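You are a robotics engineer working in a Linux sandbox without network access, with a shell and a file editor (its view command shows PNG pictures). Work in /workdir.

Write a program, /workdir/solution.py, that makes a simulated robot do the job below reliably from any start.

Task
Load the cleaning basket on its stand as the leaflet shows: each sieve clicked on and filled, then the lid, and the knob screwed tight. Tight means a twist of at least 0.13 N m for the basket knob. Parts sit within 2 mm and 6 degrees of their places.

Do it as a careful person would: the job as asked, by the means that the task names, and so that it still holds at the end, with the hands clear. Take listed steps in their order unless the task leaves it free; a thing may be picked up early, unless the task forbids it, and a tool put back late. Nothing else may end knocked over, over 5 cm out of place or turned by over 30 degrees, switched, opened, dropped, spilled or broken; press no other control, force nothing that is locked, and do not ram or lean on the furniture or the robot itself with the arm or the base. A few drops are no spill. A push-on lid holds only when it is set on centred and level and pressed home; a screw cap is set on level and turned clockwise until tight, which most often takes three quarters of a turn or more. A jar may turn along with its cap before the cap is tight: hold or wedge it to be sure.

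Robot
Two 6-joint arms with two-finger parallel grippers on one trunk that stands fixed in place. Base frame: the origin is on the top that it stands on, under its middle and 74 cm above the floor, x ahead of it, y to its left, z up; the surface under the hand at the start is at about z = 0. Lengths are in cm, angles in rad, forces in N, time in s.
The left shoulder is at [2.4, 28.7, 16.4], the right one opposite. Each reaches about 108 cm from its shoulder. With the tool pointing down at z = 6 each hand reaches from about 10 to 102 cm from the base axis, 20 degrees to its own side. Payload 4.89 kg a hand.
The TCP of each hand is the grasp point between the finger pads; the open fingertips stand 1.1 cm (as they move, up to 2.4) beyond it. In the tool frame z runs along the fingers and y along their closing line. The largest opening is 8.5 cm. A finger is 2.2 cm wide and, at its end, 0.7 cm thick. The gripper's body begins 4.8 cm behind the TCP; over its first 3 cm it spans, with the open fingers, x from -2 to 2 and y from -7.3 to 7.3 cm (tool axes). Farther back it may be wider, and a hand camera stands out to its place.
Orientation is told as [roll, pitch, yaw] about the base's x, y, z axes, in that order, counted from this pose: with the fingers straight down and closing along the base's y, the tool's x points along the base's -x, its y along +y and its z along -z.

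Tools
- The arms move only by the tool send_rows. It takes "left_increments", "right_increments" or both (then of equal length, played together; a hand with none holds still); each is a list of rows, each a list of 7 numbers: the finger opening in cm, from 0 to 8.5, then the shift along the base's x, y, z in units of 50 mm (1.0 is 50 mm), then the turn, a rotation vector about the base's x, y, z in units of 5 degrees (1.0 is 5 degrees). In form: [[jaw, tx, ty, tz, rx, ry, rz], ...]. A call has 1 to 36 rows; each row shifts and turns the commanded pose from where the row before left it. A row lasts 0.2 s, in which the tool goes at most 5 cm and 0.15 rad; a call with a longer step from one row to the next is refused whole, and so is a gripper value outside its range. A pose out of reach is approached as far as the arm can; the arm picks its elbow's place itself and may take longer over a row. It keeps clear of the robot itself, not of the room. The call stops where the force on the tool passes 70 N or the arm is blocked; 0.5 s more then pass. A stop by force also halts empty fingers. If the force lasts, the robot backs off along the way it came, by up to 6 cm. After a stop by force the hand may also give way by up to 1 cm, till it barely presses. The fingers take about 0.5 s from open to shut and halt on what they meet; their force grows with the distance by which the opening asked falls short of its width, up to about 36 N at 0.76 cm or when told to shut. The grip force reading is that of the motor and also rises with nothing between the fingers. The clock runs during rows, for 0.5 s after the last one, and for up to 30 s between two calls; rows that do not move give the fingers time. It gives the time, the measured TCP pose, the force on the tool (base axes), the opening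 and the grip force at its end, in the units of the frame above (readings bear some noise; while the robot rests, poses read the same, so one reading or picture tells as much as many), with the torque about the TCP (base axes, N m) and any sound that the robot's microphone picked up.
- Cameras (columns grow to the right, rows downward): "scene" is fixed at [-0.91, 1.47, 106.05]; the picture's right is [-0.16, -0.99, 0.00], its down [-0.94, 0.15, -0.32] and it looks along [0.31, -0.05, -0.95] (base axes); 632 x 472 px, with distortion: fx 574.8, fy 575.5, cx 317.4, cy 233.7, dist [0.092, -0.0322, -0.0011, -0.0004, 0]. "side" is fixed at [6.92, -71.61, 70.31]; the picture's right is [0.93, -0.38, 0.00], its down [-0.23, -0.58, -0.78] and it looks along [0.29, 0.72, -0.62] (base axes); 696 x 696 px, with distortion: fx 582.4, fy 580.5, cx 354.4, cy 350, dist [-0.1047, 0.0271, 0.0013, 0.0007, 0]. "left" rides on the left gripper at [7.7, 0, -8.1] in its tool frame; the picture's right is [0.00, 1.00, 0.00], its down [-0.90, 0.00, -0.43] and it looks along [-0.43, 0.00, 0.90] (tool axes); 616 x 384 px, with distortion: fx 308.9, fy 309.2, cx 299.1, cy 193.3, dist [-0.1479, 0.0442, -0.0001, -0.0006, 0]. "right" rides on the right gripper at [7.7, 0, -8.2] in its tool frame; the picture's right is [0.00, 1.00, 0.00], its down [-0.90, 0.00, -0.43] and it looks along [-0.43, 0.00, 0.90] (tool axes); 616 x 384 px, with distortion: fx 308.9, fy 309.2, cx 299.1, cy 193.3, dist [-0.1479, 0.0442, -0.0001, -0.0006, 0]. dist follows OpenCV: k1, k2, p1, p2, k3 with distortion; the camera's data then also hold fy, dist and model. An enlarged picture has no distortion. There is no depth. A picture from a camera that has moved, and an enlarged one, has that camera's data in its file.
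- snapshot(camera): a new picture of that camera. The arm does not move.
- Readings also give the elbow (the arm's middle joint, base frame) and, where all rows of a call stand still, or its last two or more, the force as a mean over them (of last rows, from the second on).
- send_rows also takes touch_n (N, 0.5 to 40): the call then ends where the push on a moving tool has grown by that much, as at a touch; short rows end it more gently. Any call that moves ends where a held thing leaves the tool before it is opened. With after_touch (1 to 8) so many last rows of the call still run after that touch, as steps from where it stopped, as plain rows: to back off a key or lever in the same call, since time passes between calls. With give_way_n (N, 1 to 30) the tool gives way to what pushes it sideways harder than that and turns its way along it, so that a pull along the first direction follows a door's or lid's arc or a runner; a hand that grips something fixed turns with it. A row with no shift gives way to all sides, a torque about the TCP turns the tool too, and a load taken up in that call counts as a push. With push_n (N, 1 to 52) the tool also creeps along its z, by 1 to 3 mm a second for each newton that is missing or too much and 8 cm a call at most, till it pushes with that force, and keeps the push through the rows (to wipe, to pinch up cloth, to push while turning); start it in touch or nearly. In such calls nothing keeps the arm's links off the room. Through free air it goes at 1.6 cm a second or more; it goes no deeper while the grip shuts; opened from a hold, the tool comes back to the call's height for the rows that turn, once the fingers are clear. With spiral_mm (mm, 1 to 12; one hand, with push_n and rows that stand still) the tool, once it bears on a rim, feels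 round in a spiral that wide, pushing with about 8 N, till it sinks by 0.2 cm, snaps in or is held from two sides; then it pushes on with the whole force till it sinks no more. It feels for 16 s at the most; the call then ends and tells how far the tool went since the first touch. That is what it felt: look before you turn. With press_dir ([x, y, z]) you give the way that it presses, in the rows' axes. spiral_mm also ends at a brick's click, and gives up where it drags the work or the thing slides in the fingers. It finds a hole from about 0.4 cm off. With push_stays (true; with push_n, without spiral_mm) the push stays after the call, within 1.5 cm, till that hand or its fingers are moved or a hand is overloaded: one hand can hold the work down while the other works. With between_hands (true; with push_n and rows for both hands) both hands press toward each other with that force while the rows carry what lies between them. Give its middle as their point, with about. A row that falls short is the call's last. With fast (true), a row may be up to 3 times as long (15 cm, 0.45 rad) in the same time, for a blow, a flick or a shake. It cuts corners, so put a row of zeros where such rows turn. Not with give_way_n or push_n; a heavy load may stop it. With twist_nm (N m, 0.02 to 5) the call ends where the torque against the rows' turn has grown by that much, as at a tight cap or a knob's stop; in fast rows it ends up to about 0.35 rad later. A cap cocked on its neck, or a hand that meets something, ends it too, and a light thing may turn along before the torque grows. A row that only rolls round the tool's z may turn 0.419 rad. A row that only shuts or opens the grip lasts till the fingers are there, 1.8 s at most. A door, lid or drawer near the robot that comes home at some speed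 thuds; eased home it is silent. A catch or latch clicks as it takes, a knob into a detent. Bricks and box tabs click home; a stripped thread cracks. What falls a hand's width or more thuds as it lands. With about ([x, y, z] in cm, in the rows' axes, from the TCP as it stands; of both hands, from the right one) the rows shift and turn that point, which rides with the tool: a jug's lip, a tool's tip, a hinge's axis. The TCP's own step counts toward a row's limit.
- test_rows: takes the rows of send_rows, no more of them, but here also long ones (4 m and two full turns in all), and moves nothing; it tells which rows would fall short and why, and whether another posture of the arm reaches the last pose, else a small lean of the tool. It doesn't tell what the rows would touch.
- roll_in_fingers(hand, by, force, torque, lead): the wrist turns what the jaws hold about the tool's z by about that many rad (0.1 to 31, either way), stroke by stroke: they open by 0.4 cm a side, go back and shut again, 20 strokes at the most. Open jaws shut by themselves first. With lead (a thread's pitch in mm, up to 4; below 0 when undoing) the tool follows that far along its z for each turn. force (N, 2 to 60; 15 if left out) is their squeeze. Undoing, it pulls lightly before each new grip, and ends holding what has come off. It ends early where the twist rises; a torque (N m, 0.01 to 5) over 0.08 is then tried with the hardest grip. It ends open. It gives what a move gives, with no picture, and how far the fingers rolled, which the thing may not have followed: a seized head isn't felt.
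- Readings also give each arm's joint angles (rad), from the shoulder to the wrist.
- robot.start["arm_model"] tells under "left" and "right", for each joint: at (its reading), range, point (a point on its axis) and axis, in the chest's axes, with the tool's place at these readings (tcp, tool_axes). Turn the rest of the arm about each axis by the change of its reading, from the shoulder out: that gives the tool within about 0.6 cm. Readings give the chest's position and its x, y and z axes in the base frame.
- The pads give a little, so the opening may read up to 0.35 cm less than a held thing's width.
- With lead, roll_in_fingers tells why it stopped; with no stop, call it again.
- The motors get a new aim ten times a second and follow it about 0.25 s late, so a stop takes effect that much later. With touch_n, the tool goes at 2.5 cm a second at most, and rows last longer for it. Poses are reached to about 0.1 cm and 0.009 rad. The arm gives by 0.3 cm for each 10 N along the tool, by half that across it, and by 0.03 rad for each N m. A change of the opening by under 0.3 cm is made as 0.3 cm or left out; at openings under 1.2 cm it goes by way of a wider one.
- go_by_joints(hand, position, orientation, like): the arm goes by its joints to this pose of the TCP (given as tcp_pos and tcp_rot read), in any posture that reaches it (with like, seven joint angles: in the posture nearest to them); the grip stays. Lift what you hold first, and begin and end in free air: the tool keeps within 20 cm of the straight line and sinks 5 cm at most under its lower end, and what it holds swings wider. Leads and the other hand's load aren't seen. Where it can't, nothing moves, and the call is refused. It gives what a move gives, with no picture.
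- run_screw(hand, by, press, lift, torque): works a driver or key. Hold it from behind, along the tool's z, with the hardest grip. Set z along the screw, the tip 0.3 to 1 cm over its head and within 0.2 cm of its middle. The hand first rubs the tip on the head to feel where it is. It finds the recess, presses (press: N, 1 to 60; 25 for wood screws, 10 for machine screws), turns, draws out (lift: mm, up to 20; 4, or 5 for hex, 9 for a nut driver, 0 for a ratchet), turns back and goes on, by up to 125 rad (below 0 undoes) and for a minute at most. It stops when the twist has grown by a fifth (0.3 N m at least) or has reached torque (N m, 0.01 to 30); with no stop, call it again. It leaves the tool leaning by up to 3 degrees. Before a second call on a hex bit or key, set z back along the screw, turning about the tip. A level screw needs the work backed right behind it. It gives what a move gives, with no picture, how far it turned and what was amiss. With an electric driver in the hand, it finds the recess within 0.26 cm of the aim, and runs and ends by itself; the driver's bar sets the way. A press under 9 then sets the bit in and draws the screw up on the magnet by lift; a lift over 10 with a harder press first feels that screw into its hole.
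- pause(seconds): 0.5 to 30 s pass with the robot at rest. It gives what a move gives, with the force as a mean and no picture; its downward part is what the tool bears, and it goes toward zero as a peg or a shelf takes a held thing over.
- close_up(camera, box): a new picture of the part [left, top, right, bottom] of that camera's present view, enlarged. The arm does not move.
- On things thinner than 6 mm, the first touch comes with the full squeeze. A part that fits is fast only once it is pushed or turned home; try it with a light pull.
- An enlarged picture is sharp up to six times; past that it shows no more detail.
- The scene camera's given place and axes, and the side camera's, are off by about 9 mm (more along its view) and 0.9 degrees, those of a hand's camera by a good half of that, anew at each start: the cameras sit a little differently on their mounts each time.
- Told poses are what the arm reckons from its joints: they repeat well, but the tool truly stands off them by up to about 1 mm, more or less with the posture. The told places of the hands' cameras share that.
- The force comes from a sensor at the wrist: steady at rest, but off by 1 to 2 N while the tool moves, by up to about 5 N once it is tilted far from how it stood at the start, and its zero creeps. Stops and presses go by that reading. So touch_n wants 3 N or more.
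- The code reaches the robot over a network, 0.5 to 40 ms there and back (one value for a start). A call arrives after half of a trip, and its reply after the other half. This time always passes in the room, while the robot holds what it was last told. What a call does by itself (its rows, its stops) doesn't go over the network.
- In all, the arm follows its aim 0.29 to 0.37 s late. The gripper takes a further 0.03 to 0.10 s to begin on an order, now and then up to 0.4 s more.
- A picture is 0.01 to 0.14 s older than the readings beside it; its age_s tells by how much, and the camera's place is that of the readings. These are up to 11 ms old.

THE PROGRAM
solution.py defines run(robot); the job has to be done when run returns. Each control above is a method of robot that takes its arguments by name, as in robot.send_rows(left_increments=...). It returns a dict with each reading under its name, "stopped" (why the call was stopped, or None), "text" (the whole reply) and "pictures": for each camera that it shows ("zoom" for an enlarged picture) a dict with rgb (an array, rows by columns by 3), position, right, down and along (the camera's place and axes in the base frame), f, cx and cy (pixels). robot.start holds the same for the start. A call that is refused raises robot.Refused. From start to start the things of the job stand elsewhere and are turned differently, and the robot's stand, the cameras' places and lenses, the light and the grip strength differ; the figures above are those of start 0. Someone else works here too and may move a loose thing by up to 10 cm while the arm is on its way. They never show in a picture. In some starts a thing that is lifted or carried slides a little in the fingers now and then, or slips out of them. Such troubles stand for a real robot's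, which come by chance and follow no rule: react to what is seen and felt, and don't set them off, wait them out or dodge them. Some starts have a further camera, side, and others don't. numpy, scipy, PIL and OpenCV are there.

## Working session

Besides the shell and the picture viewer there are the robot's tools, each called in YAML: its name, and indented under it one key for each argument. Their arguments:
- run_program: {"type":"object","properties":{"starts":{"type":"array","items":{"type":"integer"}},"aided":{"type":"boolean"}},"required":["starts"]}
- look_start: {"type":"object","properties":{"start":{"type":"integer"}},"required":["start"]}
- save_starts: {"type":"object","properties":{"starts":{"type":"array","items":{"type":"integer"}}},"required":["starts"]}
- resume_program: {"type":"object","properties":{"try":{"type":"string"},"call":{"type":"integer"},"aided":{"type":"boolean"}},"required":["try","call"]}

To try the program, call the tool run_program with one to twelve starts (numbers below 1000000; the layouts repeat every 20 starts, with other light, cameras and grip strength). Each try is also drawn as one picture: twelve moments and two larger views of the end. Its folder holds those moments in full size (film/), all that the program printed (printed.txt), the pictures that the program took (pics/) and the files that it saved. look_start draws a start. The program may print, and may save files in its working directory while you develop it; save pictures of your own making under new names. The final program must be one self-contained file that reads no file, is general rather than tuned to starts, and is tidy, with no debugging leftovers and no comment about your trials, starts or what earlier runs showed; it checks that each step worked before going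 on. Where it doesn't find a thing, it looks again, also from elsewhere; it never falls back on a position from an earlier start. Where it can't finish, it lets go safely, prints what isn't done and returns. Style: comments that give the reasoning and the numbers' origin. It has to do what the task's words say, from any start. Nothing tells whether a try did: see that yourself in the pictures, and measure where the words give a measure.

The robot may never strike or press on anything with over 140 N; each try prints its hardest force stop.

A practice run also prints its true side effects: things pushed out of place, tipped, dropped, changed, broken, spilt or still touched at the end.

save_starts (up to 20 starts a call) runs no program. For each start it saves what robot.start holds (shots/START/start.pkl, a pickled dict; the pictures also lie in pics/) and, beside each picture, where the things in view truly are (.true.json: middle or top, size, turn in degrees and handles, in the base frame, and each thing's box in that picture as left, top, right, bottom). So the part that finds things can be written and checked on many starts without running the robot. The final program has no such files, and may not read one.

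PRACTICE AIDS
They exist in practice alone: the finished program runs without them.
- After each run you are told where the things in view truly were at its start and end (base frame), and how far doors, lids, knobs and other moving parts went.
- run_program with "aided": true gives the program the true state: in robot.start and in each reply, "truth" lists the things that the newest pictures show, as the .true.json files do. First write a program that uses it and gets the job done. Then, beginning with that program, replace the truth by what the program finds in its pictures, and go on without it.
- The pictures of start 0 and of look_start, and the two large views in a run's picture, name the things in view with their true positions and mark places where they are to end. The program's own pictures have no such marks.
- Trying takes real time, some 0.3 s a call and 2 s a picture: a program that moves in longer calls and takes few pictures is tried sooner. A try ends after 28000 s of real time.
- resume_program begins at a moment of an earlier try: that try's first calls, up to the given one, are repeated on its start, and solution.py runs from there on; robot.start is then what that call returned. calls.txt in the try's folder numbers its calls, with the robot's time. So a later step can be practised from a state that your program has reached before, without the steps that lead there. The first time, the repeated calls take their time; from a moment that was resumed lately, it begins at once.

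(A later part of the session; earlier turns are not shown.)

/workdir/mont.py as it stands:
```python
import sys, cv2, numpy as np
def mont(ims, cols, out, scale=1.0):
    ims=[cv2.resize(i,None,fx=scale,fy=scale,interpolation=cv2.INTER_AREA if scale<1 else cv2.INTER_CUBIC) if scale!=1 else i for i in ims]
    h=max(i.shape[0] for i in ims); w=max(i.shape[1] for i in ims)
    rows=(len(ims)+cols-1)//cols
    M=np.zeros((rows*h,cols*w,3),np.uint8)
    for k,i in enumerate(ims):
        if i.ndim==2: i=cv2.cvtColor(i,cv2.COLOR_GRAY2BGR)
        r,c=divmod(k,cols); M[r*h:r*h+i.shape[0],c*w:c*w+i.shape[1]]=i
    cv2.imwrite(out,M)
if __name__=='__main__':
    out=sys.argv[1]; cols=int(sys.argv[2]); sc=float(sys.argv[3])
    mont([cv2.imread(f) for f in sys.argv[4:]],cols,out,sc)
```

```bash
cd /workdir && cat src/f_hand.py src/g_bench.py src/h_grip.py
```

```text
# ---------------------------------------------------------------------- arms

class Setback(Exception):
    """A step went wrong in a way that a fresh attempt may put right."""


class Rig:
    """The robot, its latest readings and what it has heard."""

    def __init__(self, robot):
        self.robot = robot
        self.readings = dict(robot.start)
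        self.heard = ''

    def call(self, name, **arguments):
        reply = getattr(self.robot, name)(**arguments)
        self.readings.update(reply)
        self.heard += f" {reply.get('heard') or ''}"
        return reply


def told_pose(picture):
    """A camera's place and axes as told with its picture."""
    u, _, vt = np.linalg.svd(np.array([picture['right'], picture['down'], picture['along']], float))
    return np.array(picture['position'], float), u @ vt


class Hand:
    """One arm with its gripper and its camera."""

    STEP, TWIST = 4.5, 0.14  # per row; the robot allows 5 cm and 0.15 rad
    CRUISE = 16.0            # at this height the tips pass 2 cm over the full basket

    def __init__(self, rig, side):
        self.rig, self.side = rig, side
        self.sign = 1 if side == 'left' else -1
        self.jaw = 8.5
        self.plain = rig.robot.start['pictures'][side]
        origin, axes = told_pose(self.plain)
        self.eye = (origin - self.pos) @ self.axes  # the camera in the tool frame
        self.eye_axes = axes @ self.axes
        self.stand = None  # each arm has its own small errors, so its own reckoning of it

    def read(self, name):
        return np.array(self.rig.readings[f'{self.side}_{name}'], float)

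    @property
    def pos(self):
        return self.read('tcp_pos')

    @property
    def axes(self):
        return Rotation.from_euler('xyz', self.read('tcp_rot')).as_matrix() @ tool_axes(0)

    @property
    def pose(self):
        lean = lean_of(-self.axes[:, 2])
        back = turn(-lean) @ self.axes[:, 0]
        middle = self.easy_yaw(self.pos)
        return Pose(self.pos, middle + wrap(np.arctan2(-back[1], -back[0]) - middle), lean)

    @property
    def width(self):
        return float(self.read('grip_width'))

    def easy_yaw(self, place):
        """The yaw at which the wrist is mid-range: the bearing from the shoulder."""
        return float(np.arctan2(place[1] - 28.7 * self.sign, max(place[0] - 2.4, 3.0)))

    def row(self, shift=LEVEL, twist=LEVEL):
        return [float(self.jaw), *(float(value) / 5 for value in shift),
                *(float(np.degrees(value)) / 5 for value in twist)]

    def rows(self, poses, step=STEP, twist=TWIST):
        """Rows that lead from the measured pose through the given ones."""
        rows = []
        for start, end in zip([self.pose, *poses], poses):
            leg = end.place - start.place
            first, last = np.r_[start.yaw, start.lean], np.r_[end.yaw, end.lean]
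            count = int(np.ceil(max(np.linalg.norm(leg) / step, np.linalg.norm(last - first) / twist)))
            frames = [tool_axes(angles[0], angles[1:]) for angles in np.linspace(first, last, count + 1)]
            rows += [self.row(leg / count, Rotation.from_matrix(b @ a.T).as_rotvec())
                     for a, b in zip(frames, frames[1:])]
        return rows

    def send(self, rows, **options):
        for first in range(0, len(rows), 36):
            reply = self.rig.call('send_rows', **{f'{self.side}_increments': rows[first:first + 36]},
                                  **options)
            if reply['stopped']:
                break
        return reply

    def reaches(self, poses):
        """Whether the arm can follow these poses; nothing moves."""
        reply = self.rig.robot.test_rows(**{f'{self.side}_increments': self.rows(poses, 30.0, 0.8)})
        return f'{self.side} hand would fall short' not in reply

    def go(self, *poses, step=STEP):
        """Move through free air, and come to rest so that a picture is sharp."""
        stopped = self.send(self.rows(poses, step) + [self.row()])['stopped']
        if stopped or np.linalg.norm(self.pos - poses[-1].place) > 0.6:
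            raise Setback(f"the {self.side} hand did not arrive ({stopped or 'out of reach'})")

    def route(self, goal):
        """Poses that take the empty hand over everything to a goal.  It turns at a
        gate in the open, since near its own shoulder the arm cannot."""
        here = self.pose.above(self.CRUISE)
        if apart(here.place, goal.place) < 8 and not (here.leaning or goal.leaning):
            return [here, goal.above(self.CRUISE), goal]
        gate = np.array([28.0, 10.0 * self.sign, max(self.CRUISE, min(here.place[2], goal.place[2]))])
        return [here, *([here.at(gate)] if here.leaning else []), goal.at(gate), goal.above(self.CRUISE), goal]

    def travel(self, goal):
        self.go(*self.route(goal))

    def settle(self, goal):
        """Work off the millimetre by which a move misses its goal."""
        for _ in range(3):
            miss = goal.place - self.pos
            if np.abs(miss).max() < 0.035:
                break
            self.send([self.row(0.7 * miss)])

    def feel(self, goal, step, force):
        """Move to a goal but stop at a touch; tells by how much it fell short."""
        stopped = self.send(self.rows([goal], step) + [self.row()], touch_n=force)['stopped']
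        return float(np.linalg.norm(goal.place - self.pos)) if stopped else 0.0

    def grip(self, opening):
        self.jaw = opening
        self.send([self.row()] * 2)

    def view(self, picture):
        return View(picture, self.pos + self.axes @ self.eye, self.eye_axes @ self.axes.T,
                    (self.pos, self.axes, self.width))

    def look(self, place=None, half=None):
        """A view from this hand's camera, enlarged to `half` about a place if given."""
        if place is not None:
            lens = self.view(self.plain)
            middle, reach = lens.project(place), half * lens.scale(place)
            low = np.clip(middle - reach, 0, lens.size - 8)
            high = np.clip(middle + reach, low + 8, lens.size)
            if np.max((high - low) / lens.size) < 0.9:
                box = [int(value) for value in (*low, *high)]
                return self.view(self.rig.call('close_up', camera=self.side, box=box)['pictures']['zoom'])
        return self.view(self.rig.call('snapshot', camera=self.side)['pictures'][self.side])

    def calibrate(self, guess):
        """Find how the camera really sits on the hand, and where the stand is.

        The stand is fixed, so it must come out at one place from every pose.
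        Turning the hand brings out the camera's offset, and changing the height
        and the side its tilt.  Returns the bearing of the stand's screws."""
        sights = []
        self.travel(Pose(guess + 20 * UP))
        for offset, yaw in (((0, 0, 20), 0), ((3, 7, 14), 0), ((3, -7, 14), 0),
                            ((0, 0, 9), -1.2), ((0, 0, 9), 1.2), ((0, 0, 9), 0)):
            self.go(Pose(guess + offset, yaw))
            view = self.look(guess + UP, 6.5 if sights else 8.0)
            stand = measure(view, STAND, guess, 2.0 if sights else 3.5, 1.8, (1, 1, 1, 0.02, 0.02))
            if stand.match > 0.5:
                sights.append((self.pos, self.axes, view.axes @ (stand.base - view.origin)))
                guess = at_height(stand.base, 0) if len(sights) == 1 else guess
            elif not sights:
                break
        if len(sights) < 5:
            raise Setback(f'the {self.side} camera did not make out the stand')

        def misses(x):
            axes = turn(x[3:6]) @ self.eye_axes
            off = [tcp + tool @ (self.eye + x[:3] + local @ axes) - at_height(x[6:], 0)
                   for tcp, tool, local in sights]
            # A sight is good to 0.03 cm; a mount is off by about 0.7 cm and 0.01 rad.
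            return np.r_[np.concatenate(off) / 0.03, x[:3] / 0.7, x[3:6] / 0.01]

        x = least_squares(misses, np.r_[np.zeros(6), guess[:2]], loss='soft_l1').x
        trace('calibrated', self.side, x, np.abs(misses(x)[:-6].reshape(-1, 3)).max(0) * 0.03)
        self.eye, self.eye_axes = self.eye + x[:3], turn(x[3:6]) @ self.eye_axes
        stand = measure(self.look(guess + UP, 6.5), STAND, at_height(x[6:], 0), 0.5, 0.2)
        if stand.match < 0.5 or apart(stand.base, x[6:]) > 0.15:
            raise Setback(f'the {self.side} camera did not agree with itself')
        self.stand = at_height(x[6:], 0)
        return stand.bearing


# --------------------------------------------------------------------- bench

class Bench:
    """What is known of the table: its loose parts, its bare ground, and the basket."""

    CELL = 0.4
    # The stretch of table that the two arms can work on.
    GRID = np.stack([*np.meshgrid(np.arange(5, 55, CELL), np.arange(-45, 45, CELL), indexing='ij'),
                     np.zeros((125, 225))], -1)

    def __init__(self):
        self.loose = []
        self.bare = np.zeros(self.GRID.shape[:2], bool)
        self.basket = []  # the stand, then all that is on it

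    @property
    def stand(self):
        return self.basket[0].base

    @property
    def top(self):
        return max(thing.base[2] + thing.kind.height for thing in self.basket)

    def under(self, thing, margin):
        """The cells that a thing covers."""
        return np.linalg.norm((self.GRID - thing.base)[..., :2], axis=-1) < thing.kind.radius + margin

    def note(self, thing):
        """Take in a part that was seen; it replaces what was thought to lie there."""
        self.loose = [known for known in self.loose if apart(known.base, thing.base) > 1.5] + [thing]

    def forget(self, thing):
        self.loose = [known for known in self.loose if known is not thing]

    def survey(self, hand):
        """Note the parts and the bare ground that a hand sees from where it is."""
        wide = hand.look()
        flat = wide.sample(wide.project(self.GRID), cv2.GaussianBlur(wide.img, (0, 0), 0.8))
        # The table's own mottling stays under 17 levels from cell to cell.
        smooth = cv2.morphologyEx(flat, cv2.MORPH_GRADIENT, np.ones((3, 3))).max(-1) < 17
        self.bare = np.where(wide.sees(self.GRID), smooth, self.bare)
        middle = at_height(hand.pos + [8, 0, 0], 0)
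        # Small parts lie on the table or on the posts of a board, 1.6 cm up.
        for kinds, height, depth in ((DISCS, 0.3, 0.5), (SMALL, 0.9, 1.1)):
            spots = [found for kind in kinds if kind is not YELLOW
                     for found in detect(wide, kind.circles, middle + height * UP, 30, 0.15, 0.24)]
            done = [thing.base for thing in self.loose]
            for _, spot in sorted(spots, key=lambda found: -found[0]):
                if any(apart(spot, place) < 1.6 for place in done) or any(
                        apart(spot, thing.base) < 5.4 for thing in self.loose + self.basket
                        if thing.kind.radius > 4):
                    continue
                done.append(spot)
                thing = recognise(hand.look(spot + UP, kinds[0].radius + 1.3), kinds, spot, 1.2, depth)
                if thing and apart(thing.base, self.stand) > 5:
                    self.note(thing)
                    done.append(thing.base)
        trace('survey', hand.side, [(t.kind.name, t.base.round(1).tolist()) for t in self.loose])

    def free_spots(self, thing):
        """Places on the table with room for a part and the fingers, nearest first."""
        bare = self.bare.copy()
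        for other in self.loose + self.basket:
            bare &= ~self.under(other, 0.5)
        room = distance_transform_edt(np.pad(bare, 1))[1:-1, 1:-1] * self.CELL
        spots = self.GRID[::4, ::4][room[::4, ::4] > max(thing.kind.radius + 0.8, 3.6)]
        # The hand needs 13 cm from the basket's axis, whichever way it is turned.
        return sorted((spot for spot in spots if apart(spot, self.stand) > 13.5),
                      key=lambda spot: apart(spot, thing.base))

    def clearance(self, pose, opening, wanted):
        """The least gap between the hand at a pose and all but the wanted part."""
        posts = []  # upright cylinders: x, y, radius, top
        for thing in self.loose + self.basket:
            (x, y, z), kind = thing.base, thing.kind
            if thing is wanted:
                continue
            if kind in (RED, YELLOW, BLUE):
                posts += [(x + dx, y + dy, 0.4, z + 2.1) for dx, dy, _ in 5.3 * heading(np.arange(48) * np.pi / 24)]
                posts.append((x, y, 0.84, z + kind.height))
            elif kind in (STAND, LID):
                posts += [(x, y, kind.radius, z + (1.0 if kind is STAND else 0.3)), (x, y, 1.3, z + kind.height)]
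            else:
                posts.append((x, y, kind.radius, z + kind.height))
        half, reach = opening / 2, tip_reach(opening)
        # The hand as balls in the tool frame: tips, fingers, links, body, camera.
        balls = np.array([(x, side * y, z, radius) for side in (1, -1) for x, y, z, radius in (
            (0.7, half + 0.35, reach - 0.4, 0.45), (-0.7, half + 0.35, reach - 0.4, 0.45),
            (0, half + 0.7, 0.3, 1.1), (0, half + 1.7, -2.2, 1.8), (0, 4.8, -6.3, 2.4),
            (0, 0, -8.5, 3.9), (0, 0, -13, 4.2), (8.3, 0, -10, 3.2))])
        middles, posts = pose.place + balls[:, :3] @ pose.axes.T, np.array(posts)
        aside = np.linalg.norm(middles[:, None, :2] - posts[:, :2], axis=-1) - posts[:, 2]
        over = middles[:, None, 2] - posts[:, 3]
        return float((np.hypot(np.maximum(aside, 0), np.maximum(over, 0)) - balls[:, 3:]).min())


# --------------------------------------------------------------------- grips

class Grip(NamedTuple):
    """One way to take a part."""
    yaw: float
    pitch: float  # lean about the closing line, the camera's side up
    width: float

    @property
    def opening(self):
        return self.width + 0.95

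    def pose(self, thing):
        """The tool's pose for this grip."""
        tipped = thing.lean if thing.tilt > 0.06 else LEVEL  # less is the measure's own error
        pose = Pose(LEVEL, self.yaw, tipped + self.pitch * heading(self.yaw + np.pi / 2))
        # A leaning pad holds near its low corner, which then reaches little deeper.
        reach = tip_reach(self.width)
        tips = pose.axes @ [-0.7 * (self.pitch > 0), 0, reach]
        place = thing.base + turn(tipped) @ UP * thing.kind.tips - tips
        lowest = min((pose.axes @ [x, y, reach])[2] for x in (-1.1, 1.1) for y in (-self.width / 2, self.width / 2))
        return pose.at(place).above(0.03 - lowest)  # and no corner goes into the table

    def serves(self, kind):
        """Whether the part can go straight into the basket in this grip."""
        return self.pitch == 0 and self.width == kind.width


def grips_for(thing):
    """All the grips that suit a part.  Near its own shoulder an arm can only reach
    the table with the tool leaning, and only at some yaws."""
    kind = thing.kind
    ways = [(yaw, kind.width) for yaw in np.arange(-2.4, 2.5, 0.3)]
    if kind is CASE:
        # Between its lugs the pads fit on its 3.1 cm ring within 0.35 rad of square.
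        ways = [(thing.bearing + half_turns * np.pi + off, width) for half_turns in range(-3, 2)
                for off, width in ((np.pi / 2, kind.width), (0, 3.1), (-0.25, 3.1), (0.25, 3.1))]
    return [Grip(yaw, pitch, width) for yaw, width in ways if abs(yaw) < 2.5 for pitch in (0, 0.25, 0.45, 0.6)]


def bring(hand, thing, place, yaw, bearing=None):
    """The pose near a yaw that has the held part level at a place, and at a bearing
    if one is given; and the part as it will then be."""
    pose = hand.pose
    spin = yaw - pose.yaw
    if bearing is not None:
        spin += wrap(bearing - thing.bearing - spin, 2 * np.pi / thing.kind.folds)
    change = turn(spin * UP) @ turn(-thing.lean if thing.tilt > 0.04 else LEVEL)
    lean = lean_of(change @ -hand.axes[:, 2])
    return (Pose(place + change @ (pose.place - thing.base), pose.yaw + spin,
                 lean if np.linalg.norm(lean) > 0.02 else LEVEL),
            Thing(thing.kind, place, LEVEL, thing.bearing + spin))
```

```bash
cd /workdir && cat src/i_job.py
```

```text
# ----------------------------------------------------------------------- job

class Seat(NamedTuple):
    """Where a part goes in the basket."""
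    offset: np.ndarray    # of its underside from the foot of the stand
    bearing: float        # how it is turned there; None for a plain round part
    yaw: float            # of the tool
    entry: float          # height, over the seat, of the pin, peg or ring that takes it
    slack: float          # how far over the seat it may be let go


class Unfinished(Exception):
    """A step failed in every attempt."""


class Job:
    HOVER = 6.0   # the hand looks from this far back, where the camera has the part in full view
    ATTEMPTS = 8

    def __init__(self, robot):
        self.rig = Rig(robot)
        self.left, self.right = Hand(self.rig, 'left'), Hand(self.rig, 'right')
        self.bench = Bench()
        self.busy = [self.left, self.right]  # hands that are not parked
        self.held = None                     # the part in the fingers, as last known
        self.looks = 0                       # attempts at the present step so far

    # ---- keeping order

    def park(self, hand):
        hand.travel(Pose(np.array([36.0, 34.0 * hand.sign, 28.0])))
        self.busy.remove(hand)

    def use(self, hand):
        """One hand works at a time; the other waits at its side of the table."""
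        for other in [other for other in self.busy if other is not hand]:
            self.park(other)
        self.busy = [hand]
        return hand

    def persist(self, what, step, *arguments):
        """Repeat a step until it has worked."""
        for self.looks in range(self.ATTEMPTS):
            try:
                trace('STEP', what, self.looks)
                return step(*arguments)
            except (Setback, self.rig.robot.Refused) as trouble:
                print(f'{what}: {trouble}')
                trace('SETBACK', what, trouble)
                self.let_go()
        raise Unfinished(what)

    def let_go(self):
        """Put down what is still held, and lift the hand clear."""
        for hand in self.busy:
            try:
                if self.held and hand.width > self.held.kind.width / 2:
                    self.set_aside(hand)
            except (Setback, self.rig.robot.Refused) as trouble:
                print(f'putting down the {self.held.kind.name}: {trouble}')
            self.held = None
            hand.grip(max(hand.jaw, min(hand.width + 0.6, 8.5)))
            hand.send(hand.rows([hand.pose.above(hand.CRUISE)]) + [hand.row()])

    # ---- looking

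    def overview(self, hand, number=0):
        """Go to one of the places from which this hand's camera covers its side."""
        x, y, yaw = ((20, 20, 0), (30, 8, 0.5), (30, 32, 0), (22, 8, -0.5))[number % 4]
        self.use(hand).jaw = 8.5
        hand.travel(Pose(np.array([x, y * hand.sign, 36.0]), yaw * hand.sign))

    def find_stand(self, hand):
        if self.bench.basket:
            self.use(hand).calibrate(self.bench.stand)
            return
        self.overview(hand, self.looks)
        spots = detect(hand.look(), STAND.circles, np.array([28.0, 0, 0]), 24, 0.15, 0.2)
        if not spots:
            raise Setback('no stand in sight')
        # Where the best match has failed twice, the next best gets its turn.
        bearing = hand.calibrate(spots[self.looks // 2 % len(spots)][1])
        self.bench.basket.append(Thing(STAND, hand.stand, LEVEL, bearing))

    def survey(self, hand, number=0):
        self.overview(hand, number)
        self.bench.survey(hand)

    def find(self, kind):
        """A loose part of this kind.  If none is known, both hands look round."""
        hands = [self.left, self.right] if kind in DISCS else [self.right, self.left]
        for number in range(9):
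            things = [thing for thing in self.bench.loose if thing.kind is kind]
            if things:
                # One that gave trouble is left for later, if there is another.
                things.sort(key=lambda thing: apart(thing.base, self.bench.stand))
                return things[self.looks // 2 % len(things)]
            if number < 8:
                self.survey(hands[number % 2], number // 2)
        raise Unfinished(f'finding the {kind.name}')

    # ---- taking

    def plan(self, thing):
        """The hand and the grip with which to take a part."""
        # With no yaw the camera is on the robot's side, away from the leaflet;
        # after a failure other yaws give other sights and footholds.
        wish = (0, 0, 0.9, -0.9)[self.looks % 4]
        costs = []
        for grip in grips_for(thing):
            gap = self.bench.clearance(grip.pose(thing), grip.opening, thing)
            if gap > 0:
                costs.append((0.3 * abs(grip.yaw - wish) + 2 * max(0, 1.0 - gap) + grip.pitch
                              + 3 * (not grip.serves(thing.kind)), grip))
        hands = [self.left, self.right]
        for hand in hands if thing.base[1] > self.bench.stand[1] / 2 else hands[::-1]:
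            self.use(hand)
            for _, grip in sorted(costs):
                pose = grip.pose(thing)
                hand.jaw = grip.opening
                # Tried 0.7 cm deeper than needed, so that a closer look can't spoil it.
                if hand.reaches(hand.route(pose.back(self.HOVER)) + [pose.back(-0.7)]):
                    trace('plan', hand.side, grip, thing.base, 'gap', self.bench.clearance(pose, grip.opening, thing))
                    return hand, grip
        self.bench.forget(thing)
        raise Setback(f'no grip reaches the {thing.kind.name}')

    def take(self, thing):
        """Grip a loose part; returns the hand and its grip."""
        kind, bench = thing.kind, self.bench
        hand, grip = self.plan(thing)
        hand.travel(grip.pose(thing).back(self.HOVER))
        # It may have been moved while the arm was on its way.
        bench.forget(thing)
        seen = recognise(hand.look(thing.base + UP, kind.radius + 1.8), DISCS if kind in DISCS else SMALL,
                         thing.base, 1.6, 0.8)
        if seen:
            bench.note(seen)
        spin = wrap(seen.bearing - thing.bearing, np.pi) if seen and kind is CASE else 0
        if not seen or seen.kind is not kind or apart(seen.base, thing.base) > 1.2 or abs(spin) > 0.3:
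            raise Setback(f'the {kind.name} is not where it was')
        grip = grip._replace(yaw=grip.yaw + spin)
        pose = grip.pose(seen)
        trace('seen', kind.name, seen.base, seen.lean, seen.bearing, seen.match)
        hand.go(pose.back(kind.height - kind.tips + 1.2))
        short = hand.feel(pose.back(0.5), 0.4, 5)
        short = short + 0.5 if short else hand.feel(pose, 0.12, 5)
        if short > 0.3:
            raise Setback(f'the fingers met something above the {kind.name}')
        hand.settle(pose.back(short + 0.05) if short else pose)
        bench.forget(seen)
        last = measure(hand.look(seen.base + UP / 2, kind.radius + 0.8), kind, seen.base, 0.6, 0.2)
        trace('last', last.base - seen.base, last.lean, last.match)
        if last.match < 0.35 or apart(last.base, seen.base) > 0.35:
            raise Setback(f'the {kind.name} is not between the fingers')
        hand.grip(0)
        if abs(hand.width - grip.width) > 0.25:
            raise Setback(f'the fingers closed to {hand.width:.1f} cm on the {kind.name}')
        if seen.base[2] < 0.4:
            bench.bare |= bench.under(seen, 1.2)
        self.held = seen
        return hand, grip

    def fetch(self, kind):
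        """Get a part into a grip that serves, moving it into the open first if need be."""
        thing = self.find(kind)
        for _ in range(2):
            hand, grip = self.take(thing)
            if grip.serves(kind):
                return hand
            thing = self.set_aside(hand)
        raise Setback(f'no good grip on the {kind.name}')

    # ---- carrying

    def shift(self, hand, *places, yaw=None, bearing=None):
        """Carry the held part through places.  It is levelled and turned on the
        last leg if a yaw is given."""
        poses = [hand.pose.at(hand.pos + place - self.held.base) for place in places]
        moved = replace(self.held, base=places[-1])
        if yaw is not None:
            poses[-1], moved = bring(hand, self.held, places[-1], yaw, bearing)
        before = hand.pos
        try:
            hand.go(*poses, step=3.0)
        except Setback:
            self.held = replace(self.held, base=self.held.base + hand.pos - before)
            raise
        self.held = moved

    def lift_off(self, height):
        """Places through which the held part gets up to a height.  From under the
        basket's overhang it is drawn out sideways first."""
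        base, stand = self.held.base, self.bench.stand
        distance, needed = apart(base, stand), RED.radius + self.held.kind.radius + 0.5
        if len(self.bench.basket) > 1 and base[2] < 2 and distance < needed:
            out = at_height(stand + (base - stand) * needed / distance, base[2] + 0.4)
            return [base + 0.4 * UP, out, at_height(out, height)]
        return [at_height(base, max(height, base[2] + 1))]

    def in_fingers(self, hand):
        """Measure the held part anew, as it may have slid."""
        kind, guess = self.held.kind, self.held
        if hand.width < kind.width / 2:
            raise Setback(f'the {kind.name} slipped out')
        view = hand.look(guess.base + UP / 2, kind.radius + 1.3)
        seen = measure(view, kind, guess.base, 0.9, 0.7, (1, 1, 1, 0.2, 0.2))
        trace('in_fingers', kind.name, seen.base - guess.base, seen.lean, wrap(seen.bearing - guess.bearing, 2 * np.pi / kind.folds), seen.match, hand.width)
        if seen.match < 0.35:
            raise Setback(f'the {kind.name} does not sit as it should in the fingers')
        self.held = seen

    def lower(self, hand, place, entry, slack, yaw, bearing=None):
        """Let the held part down onto a seat, feeling the last of the way."""
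        start, _ = bring(hand, self.held, place + (entry + 0.3) * UP, yaw, bearing)
        before = hand.pos - self.held.base
        short = hand.feel(start, 0.4, 5)
        if not short:
            hand.settle(start)
            # It is pressed 0.1 cm past its seat, which the arm's give takes up.
            short = hand.feel(start.at(start.place - (entry + 0.4) * UP), 0.12, 6) - 0.1
        else:
            short += entry + 0.3
        trace('lowered', self.held.kind.name, 'short', short, hand.read('contact_force'))
        self.held = Thing(self.held.kind, place + max(short, 0) * UP, LEVEL,
                          self.held.bearing if bearing is None else bearing)
        return short < slack

    def release(self, hand):
        """Open only a little, so as not to touch what is round it, and draw back."""
        thing, self.held = self.held, None
        hand.grip(hand.width + 0.5)
        hand.go(hand.pose.back(self.HOVER))
        return thing

    def set_aside(self, hand):
        """Put the held part on a free spot of the table where an upright hand can take it."""
        low = max(5.0, self.bench.top + 0.6 if apart(self.held.base, self.bench.stand) < 6 else 0)
        self.shift(hand, *self.lift_off(low))
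        tried = []
        for spot in self.bench.free_spots(self.held):
            if any(apart(spot, place) < 3 for place in tried):
                continue
            tried.append(spot)
            yaw = hand.pose.yaw
            there, _ = bring(hand, self.held, spot, yaw)
            upright = Pose(spot + 1.7 * UP)
            if not hand.reaches([there.above(hand.pos[2]), there.back(-0.7), there.back(self.HOVER),
                                 upright.back(self.HOVER), upright]):
                continue
            trace('spot', spot)
            height = max(self.held.base[2], self.passing_height(spot))
            self.shift(hand, at_height(self.held.base, height), at_height(spot, height), yaw=yaw)
            if self.lower(hand, spot, 0.4, 0.6, yaw):
                thing = replace(self.release(hand), base=spot)
                self.bench.note(thing)
                return thing
            self.shift(hand, at_height(spot, height))
        raise Setback('no free spot on the table')

    def passing_height(self, goal):
        """How high the held part has to be on the straight way to a goal."""
        way = np.linspace(self.held.base, goal, 30)
        gap = min(apart(place, self.bench.stand) for place in way) - self.held.kind.radius
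        return max(5.0, self.bench.top + 0.6) if gap < RED.radius + 1.5 else 5.0

    def put(self, hand, seat):
        """Carry the held part to the basket and lower it onto its seat."""
        kind, place = self.held.kind, hand.stand + seat.offset
        # It travels low, just over the other parts, and rises beside the basket.
        high = self.bench.top + 0.8
        way = self.lift_off(5.0 if apart(self.held.base, place) > 7 else high)
        distance, beside = apart(way[-1], hand.stand), RED.radius + kind.radius + 2.5
        if distance > beside:
            way.append(at_height(hand.stand + (way[-1] - hand.stand) * beside / distance, way[-1][2]))
        way.append(at_height(way[-1], max(high, way[-1][2])))
        self.shift(hand, *way, at_height(place, high), yaw=seat.yaw, bearing=seat.bearing)
        for _ in range(3):
            self.in_fingers(hand)
            if self.lower(hand, place, seat.entry, seat.slack, hand.pose.yaw, seat.bearing):
                return
            self.shift(hand, at_height(place, high))
        raise Setback(f'the {kind.name} would not go onto its seat')

    # ---- the steps

    def inspect(self, hand, kind, seat):
        """The part as it lies at its seat, or None if it isn't there."""
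        place = hand.stand + seat.offset
        hand.jaw = 6.0
        for yaw in (seat.yaw, seat.yaw + 1.0):
            pose = Pose(place + 9 * UP, yaw)
            hand.go(pose) if apart(hand.pos, place) < 1 else hand.travel(pose)
            thing = measure(hand.look(place + UP / 2, kind.radius + 1.5), kind, place + 0.3 * UP, 1.2, 0.6,
                            (1, 1, 1, 0.2, 0.2))
            trace('inspect', kind.name, thing.base - place, thing.lean, thing.match,
                  seat.bearing is not None and np.degrees(wrap(thing.bearing - seat.bearing, 2 * np.pi / kind.folds)))
            if thing.match > 0.45:
                return thing
        return None

    def seated(self, hand, kind, seat):
        """Whether the part sits within the task's 2 mm and 6 degrees, less a margin."""
        thing = self.inspect(hand, kind, seat)
        if thing is None:
            return False
        turned = 0 if seat.bearing is None else wrap(thing.bearing - seat.bearing, 2 * np.pi / kind.folds)
        off = thing.base - hand.stand - seat.offset
        if np.hypot(*off[:2]) < 0.2 and abs(off[2]) < 0.27 and max(thing.tilt, abs(turned)) < 0.09:
            self.bench.basket.append(thing)
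            return True
        self.bench.note(thing)
        return False

    def load(self, kind, seat):
        if self.looks and self.seated(self.busy[0], kind, seat):
            return
        hand = self.fetch(kind)
        self.put(hand, seat)
        self.release(hand)
        if not self.seated(hand, kind, seat):
            raise Setback('it is not on its seat')

    def click(self, seat):
        """Press the top sieve home, with the fingers on its hub either side of its pin."""
        hand = self.busy[0]
        shoulder = Pose(hand.stand + seat.offset + (2.45 + tip_reach(1.25)) * UP, hand.pose.yaw)
        if 'snap' not in self.rig.heard:
            hand.jaw = 2.6
            hand.go(shoulder.back(2.2))
            hand.grip(1.25)
            hand.go(shoulder.back(0.3))
            hand.settle(shoulder.back(0.3))
            hand.feel(shoulder.back(-0.4), 0.1, 4)
            # Push fits take up to 30 N.
            hand.send([hand.row()] * 10, push_n=min(35 + 5 * self.looks, 50))
            hand.jaw = 2.6
            hand.go(shoulder.back(4.0))
        if 'snap' not in self.rig.heard:
            raise Setback('no click was heard')
        self.bench.basket.pop()
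        if not self.seated(hand, self.top_kind, seat):
            raise Setback('it is not on its seat')

    def screw(self, hand):
        """Turn the held knob down its thread until it is tight."""
        step, pitch = 0.4, 0.095
        hand.send([hand.row()] * 3, push_n=4)
        self.held = None
        middle = hand.easy_yaw(hand.stand)
        for _ in range(14):
            zero = float(hand.read('wrist_torque')[2])
            # One short, quick step to a call: under a slow twist the sieves creep round.
            while hand.pose.yaw - step > middle - 2.7:
                hand.send([hand.row(-pitch * step / (2 * np.pi) * UP, -step * UP)])
                twist = float(hand.read('wrist_torque')[2]) - zero
                trace('twist', twist, zero)
                if twist > 0.17:
                    return
            hand.grip(KNOB.width + 0.8)
            deep = Pose(hand.stand + 12.75 * UP, hand.pose.yaw)
            hand.go(deep)
            hand.send([hand.row(twist=step * UP)] * int((middle + 2.7 - deep.yaw) / step) + [hand.row()])
            hand.settle(deep)
            hand.grip(0)
            if abs(hand.width - KNOB.width) > 0.25:
                raise Setback('the knob is not on its stud')
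        raise Setback('the knob does not get tight')

    def close(self, start, home):
        hand = self.fetch(KNOB)
        self.put(hand, start)
        self.screw(hand)
        self.release(hand)
        if not self.seated(hand, KNOB, home):
            raise Setback('it is not down on the lid')

    def make_room(self):
        """Move small parts off from where the basket will leave no room for a hand."""
        for thing in list(self.bench.loose):
            if thing.kind in SMALL and apart(thing.base, self.bench.stand) < 11.5:
                self.set_aside(self.take(thing)[0])

    def work(self):
        for hand in (self.left, self.right):
            self.persist('finding the stand', self.find_stand, hand)
            self.persist('looking round', self.survey, hand)
        self.persist('making room', self.make_room)
        screws = self.bench.basket[0].bearing
        for level, (sieve, part, floor, entry, slack) in enumerate(
                ((RED, CASE, 0.25, 1.15, 0.5), (YELLOW, BEZEL, 0.25, 0.95, 0.5), (BLUE, COVER, 0.3, 0.4, 0.65))):
            seat = Seat((2.2 + 2.3 * level) * UP, screws + 0.017 * (level + 1), 0.0, 0.85, 0.45)
            self.rig.heard, self.top_kind = '', sieve
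            self.persist(f'setting on the {sieve.name}', self.load, sieve, seat)
            self.persist(f'clicking on the {sieve.name}', self.click, seat)
            first = self.bench.basket[-1].bearing
            for angle in first + THIRD * np.arange(3):
                offset = seat.offset + SEAT_RADIUS * heading(angle) + floor * UP
                self.persist(f'putting in a {part.name}', self.load, part,
                             Seat(offset, angle + np.pi / 2 if part.marks else None, wrap(angle, np.pi), entry, slack))
        self.persist('setting on the lid', self.load, LID, Seat(9.1 * UP, None, 0.0, 2.1, 0.5))
        self.persist('screwing on the knob', self.close, Seat(10.7 * UP, None, 0.0, 0.5, 0.25),
                     Seat(10.2 * UP, None, 0.0, 0.0, 0.0))


def run(robot):
    job = Job(robot)
    try:
        job.work()
        print('The basket is loaded and its knob is tight.')
    except Unfinished as step:
        print(f'Not done: {step}, and the steps after it.')
    for hand in list(job.busy):
        try:
            job.park(hand)
        except (Setback, robot.Refused) as trouble:
            print(f'The {hand.side} hand is not parked: {trouble}')
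```

```bash
cd /workdir && cat off.py show.py data.py t12.py; ls runs | tail -30; grep -n "STEP\|SETBACK\|inspect" runs/018_start0/log.txt | head -120
```

```text
import glob,pickle,time,sys,os
for f in sorted(glob.glob('/workdir/src/[a-y]_*.py')): exec(open(f).read())
from mont import mont
np.set_printoptions(precision=3,suppress=True,linewidth=200)
def trace(*a): print(*a)
def load(f):
    d=pickle.load(open(f,'rb')); p=dict(d['pic']); p['rgb']=cv2.imdecode(p['jpg'],1)[...,::-1].copy()
    v=View(p,d['origin'],d['axes'],d['tool']); v.d=d; v.f=f; v.note=d['note']; v.tag=d['tag']; v.truth=d['truth']; return v
def views(pat,note=None,tag=None):
    for f in sorted(glob.glob(f'/workdir/runs/{pat}/v*.pkl')):
        d=pickle.load(open(f,'rb'))
        if (note is None or d['note'] in note) and (tag is None or d['tag'] in tag): yield load(f)
def bgr(v,txt=None):
    im=v.rgb[...,::-1].copy(); cv2.putText(im,txt or v.f.split('runs/')[1][:-4]+' '+v.tag,(3,14),0,.5,(255,255,255),1); return im
def drawn(v,circles,base,lean=(0,0,0),im=None,col=(255,0,255)):
    im=bgr(v) if im is None else im; P=outline(v,circles,base,lean)[0]@turn(lean).T+base
    for u,s in zip(v.project(P),v.sees(P)):
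        if s: cv2.circle(im,(int(round(u[0])),int(round(u[1]))),1,col,-1)
    return im
from off import *
# usage: show.py run n n n ... ; montage of views
ims=[]; run=None
for a in sys.argv[1:]:
    if not a.isdigit(): run=a; continue
    v=load(f'runs/{run}/v{int(a):03d}.pkl'); im=bgr(v); s=470/max(im.shape[:2]); ims.append(cv2.resize(im,None,fx=s,fy=s,interpolation=cv2.INTER_AREA))
mont(ims,4,'v/a.png')
from off import *
NAMES={CASE:'empty steel',BEZEL:'bezel',COVER:'copper',KNOB:'knob',LID:'lid',RED:'red r',YELLOW:'yellow r',BLUE:'blue r'}
HALF={CASE:.41,BEZEL:.25,COVER:.25,KNOB:.86,LID:.55,RED:1.55,YELLOW:1.55,BLUE:2.2}
def cases(pat,kind,tags=('take','in_fingers','inspect')):
    "views whose middle shows this kind, with its true pose"
    for v in views(pat,tag=tags):
        T=[t for t in v.truth or [] if NAMES[kind] in t['name'] and 'centre' in t]
        if not T: continue
        tip=v.tool[0]+v.tool[1][:,2]*2.3
        def off(t):
            d=np.array(t['centre'])-tip; return np.linalg.norm(d-(d@v.tool[1][:,2])*v.tool[1][:,2])
        t=min(T,key=off); c=np.array(t['centre'],float); d=(c-tip)@v.tool[1][:,2]
        if off(t)>1.2 or d>7.6 or t.get('tilt',0)>8: continue
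        if v.tag=='in_fingers' and d>1: continue
        b=c-HALF[kind]*UP
        if v.tag!='in_fingers':
            Z=np.array([0,.85,1.6,2.45,4.75,7.15]) if kind in SMALL else np.array([0,2.2,4.5,6.8,9.1]); z=Z[np.abs(Z-b[2]).argmin()]
            if abs(z-b[2])<.12: b[2]=z
        v.true=Thing(kind,b,LEVEL,np.radians(t['yaw']+(90 if kind.folds==3 else 0))); v.what=v.tag if v.tag!='take' else ('hover' if d>3 else 'last')+('_post' if b[2]>1 else '_table')
        if v.tag=='inspect' and kind in SMALL and abs(b[2]-{CASE:2.45,BEZEL:4.75,COVER:7.15,KNOB:10.2}[kind])>.2: continue
        yield v
from data import *
import collections
rng=np.random.default_rng(1)
for kind in [globals()[a] for a in sys.argv[2:]]:
    G=collections.defaultdict(list)
    for v in cases(sys.argv[1],kind):
        if len(G[v.what])>=16: continue
        t=v.true; g=t.base+rng.uniform(-.15,.15,3)*[1,1,0]
        a=measure(v,kind,g+rng.uniform(-.2,.2)*UP,.9,.7,(1,1,1,.2,.2)); b=measure(v,kind,g,.6,0,(1,1,.02,.005,.005))
        db=lambda m:np.degrees(wrap(m.bearing-t.bearing,2*np.pi/kind.folds)) if kind.marks else 0
        G[v.what].append([a.match,apart(a.base,t.base),a.base[2]-t.base[2],a.tilt,db(a),b.match,apart(b.base,t.base),db(b),a.match-b.match,off_colour(v,b)])
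    for w,E in sorted(G.items()):
        E=np.array(E); print(kind.name,w,len(E)); np.set_printoptions(precision=2); print('   min',E.min(0),'\n   med',np.median(E,0),'\n   max',E.max(0))
002_start4
003_start4
004_start4
005_start4
006_start4
007_start4
008_start4
009_start4
010_start4
011_start4
012_start4
013_start4
014_start0
014_start1
014_start15
014_start16
014_start2
014_start3
014_start8
014_start9
015_start0
015_start3
015_start9
016_start3
017_start3
018_start0
018_start2
018_start3
018_start4
1:   0.0 STEP finding the stand 0
20:  30.3 STEP looking round 0
42:  35.0 STEP finding the stand 0
59:  74.3 STEP looking round 0
131:  79.2 STEP making room 0
132:  79.2 STEP setting on the red sieve 0
157: 157.9    view 64 inspect
158: 157.9 inspect red sieve [ 0.018 -0.011  0.133] [-0.001  0.     0.   ] 0.775 0.026
159: 157.9 STEP clicking on the red sieve 0
166: 167.3 SETBACK clicking on the red sieve the left hand did not arrive (out of reach)
169: 169.6 STEP clicking on the red sieve 1
171: 170.9    view 65 inspect
172: 170.9 inspect red sieve [ 0.014 -0.028  0.018] [-0.001 -0.001  0.   ] 0.779 0.026
173: 170.9 STEP putting in a steel case 0
201: 203.9    view 69 inspect
202: 203.9 inspect steel case [-0.04   0.019  0.021] [-0.005  0.016  0.   ] 0.502 -3.500
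203: 203.9 STEP putting in a steel case 0
228: 232.8    view 73 inspect
229: 232.8 inspect steel case [-0.049  0.033  0.007] [0.009 0.012 0.   ] 0.779 4.000
230: 232.8 STEP putting in a steel case 0
271: 283.7    view 79 inspect
272: 283.7 inspect steel case [-0.042 -0.03  -0.022] [-0.022  0.002  0.   ] 0.532 -5.500
273: 283.7 SETBACK putting in a steel case it is not on its seat
276: 286.4 STEP putting in a steel case 1
278: 287.6    view 80 inspect
279: 287.6 inspect steel case [-0.074 -0.115  0.215] [-0.006  0.015  0.   ] 0.524 -4.000
280: 287.6 STEP setting on the yellow sieve 0
305: 319.8    view 84 inspect
306: 319.8 inspect yellow sieve [ 0.024 -0.023  0.135] [-0.    -0.001  0.   ] 0.766 -0.448
307: 319.8 STEP clicking on the yellow sieve 0
317: 332.1 SETBACK clicking on the yellow sieve the left hand did not arrive (out of reach)
320: 334.5 STEP clicking on the yellow sieve 1
322: 335.5    view 85 inspect
323: 335.5 inspect yellow sieve [-0.    -0.002  0.004] [-0.001 -0.002  0.   ] 0.759 -0.448
324: 335.5 STEP putting in a gold bezel 0
349: 366.2    view 89 inspect
350: 366.2 inspect gold bezel [0.033 0.006 0.034] [-0.001 -0.009  0.   ] 0.769 False
351: 366.2 STEP putting in a gold bezel 0
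378: 397.4    view 93 inspect
379: 397.4 inspect gold bezel [-0.009 -0.04   0.015] [0.001 0.002 0.   ] 0.746 False
380: 397.4 STEP putting in a gold bezel 0
415: 439.3 SETBACK putting in a gold bezel the right hand did not arrive (stopped in row 11 (right hand): the held thing left the tool; the commanded pose is now the measured one)
418: 441.8 STEP putting in a gold bezel 1
420: 444.5    view 98 inspect
421: 444.5 inspect gold bezel [ 0.21  -0.29   0.025] [0.022 0.003 0.   ] 0.217 False
423: 447.4    view 99 inspect
424: 447.4 inspect gold bezel [-0.156  0.568 -0.135] [ 0.022 -0.01   0.   ] 0.201 False
514: 510.9    view 135 inspect
515: 510.9 inspect gold bezel [ 0.029 -0.004  0.01 ] [-0.008 -0.002  0.   ] 0.712 False
516: 510.9 STEP setting on the blue sieve 0
542: 543.7    view 139 inspect
543: 543.7 inspect blue sieve [0.022 0.01  0.148] [-0.002 -0.003  0.   ] 0.721 0.078
544: 543.7 STEP clicking on the blue sieve 0
554: 556.1 SETBACK clicking on the blue sieve the left hand did not arrive (out of reach)
557: 558.4 STEP clicking on the blue sieve 1
559: 559.4    view 140 inspect
560: 559.4 inspect blue sieve [ 0.022 -0.022  0.016] [-0.002 -0.003  0.   ] 0.716 0.078
561: 559.4 STEP putting in a copper cover 0
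586: 588.8    view 144 inspect
587: 588.8 inspect copper cover [-0.014 -0.043 -0.038] [ 0.003 -0.007  0.   ] 0.850 False
588: 588.8 STEP putting in a copper cover 0
614: 618.0    view 148 inspect
615: 618.0 inspect copper cover [-0.308  0.234  0.893] [-0.019  0.027  0.   ] 0.493 False
616: 618.0 SETBACK putting in a copper cover it is not on its seat
619: 620.4 STEP putting in a copper cover 1
621: 621.5    view 149 inspect
622: 621.5 inspect copper cover [-0.296  0.243  0.863] [-0.015  0.018  0.   ] 0.503 False
628: 630.1 SETBACK putting in a copper cover the copper cover is not where it was
631: 633.5 STEP putting in a copper cover 2
633: 639.8    view 151 inspect
634: 639.8 inspect copper cover [-0.167  0.293  0.789] [0.02  0.019 0.   ] 0.628 False
656: 668.5    view 155 inspect
657: 668.5 inspect copper cover [-0.075  0.008  0.446] [-0.012 -0.007  0.   ] 0.765 False
658: 668.5 SETBACK putting in a copper cover it is not on its seat
661: 670.9 STEP putting in a copper cover 3
663: 672.0    view 156 inspect
664: 672.0 inspect copper cover [-0.071  0.029  0.484] [-0.013 -0.002  0.   ] 0.769 False
680: 691.4 SETBACK putting in a copper cover the fingers closed to 0.0 cm on the copper cover
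683: 693.9 STEP putting in a copper cover 4
685: 699.4    view 159 inspect
686: 699.4 inspect copper cover [-0.286 -0.353 -0.349] [ 0.004 -0.002  0.   ] 0.473 False
688: 703.9 SETBACK putting in a copper cover no grip reaches the copper cover
691: 706.0 STEP putting in a copper cover 5
693: 709.1    view 160 inspect
694: 709.1 inspect copper cover [-0.156 -0.029  0.502] [-0.004 -0.006  0.   ] 0.795 False
697: 714.4 SETBACK putting in a copper cover no grip reaches the copper cover
700: 716.5 STEP putting in a copper cover 6
702: 719.6    view 161 inspect
703: 719.6 inspect copper cover [-0.15  -0.018  0.46 ] [-0.01  -0.004  0.   ] 0.799 False
706: 724.9 SETBACK putting in a copper cover no grip reaches the copper cover
709: 727.0 STEP putting in a copper cover 7
711: 730.0    view 162 inspect
712: 730.0 inspect copper cover [-0.159  0.002  0.497] [-0.004 -0.003  0.   ] 0.812 False
715: 735.3 SETBACK putting in a copper cover no grip reaches the copper cover
```

```bash
cd /workdir && python show.py 018_start0 69 73 79 80 89 93 98 135 144 148 151 155 && ls start0/pics
```

```text
000_left.json
000_left.png
000_right.json
000_right.png
000_scene.json
000_scene.png
000_side.json
000_side.png
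```

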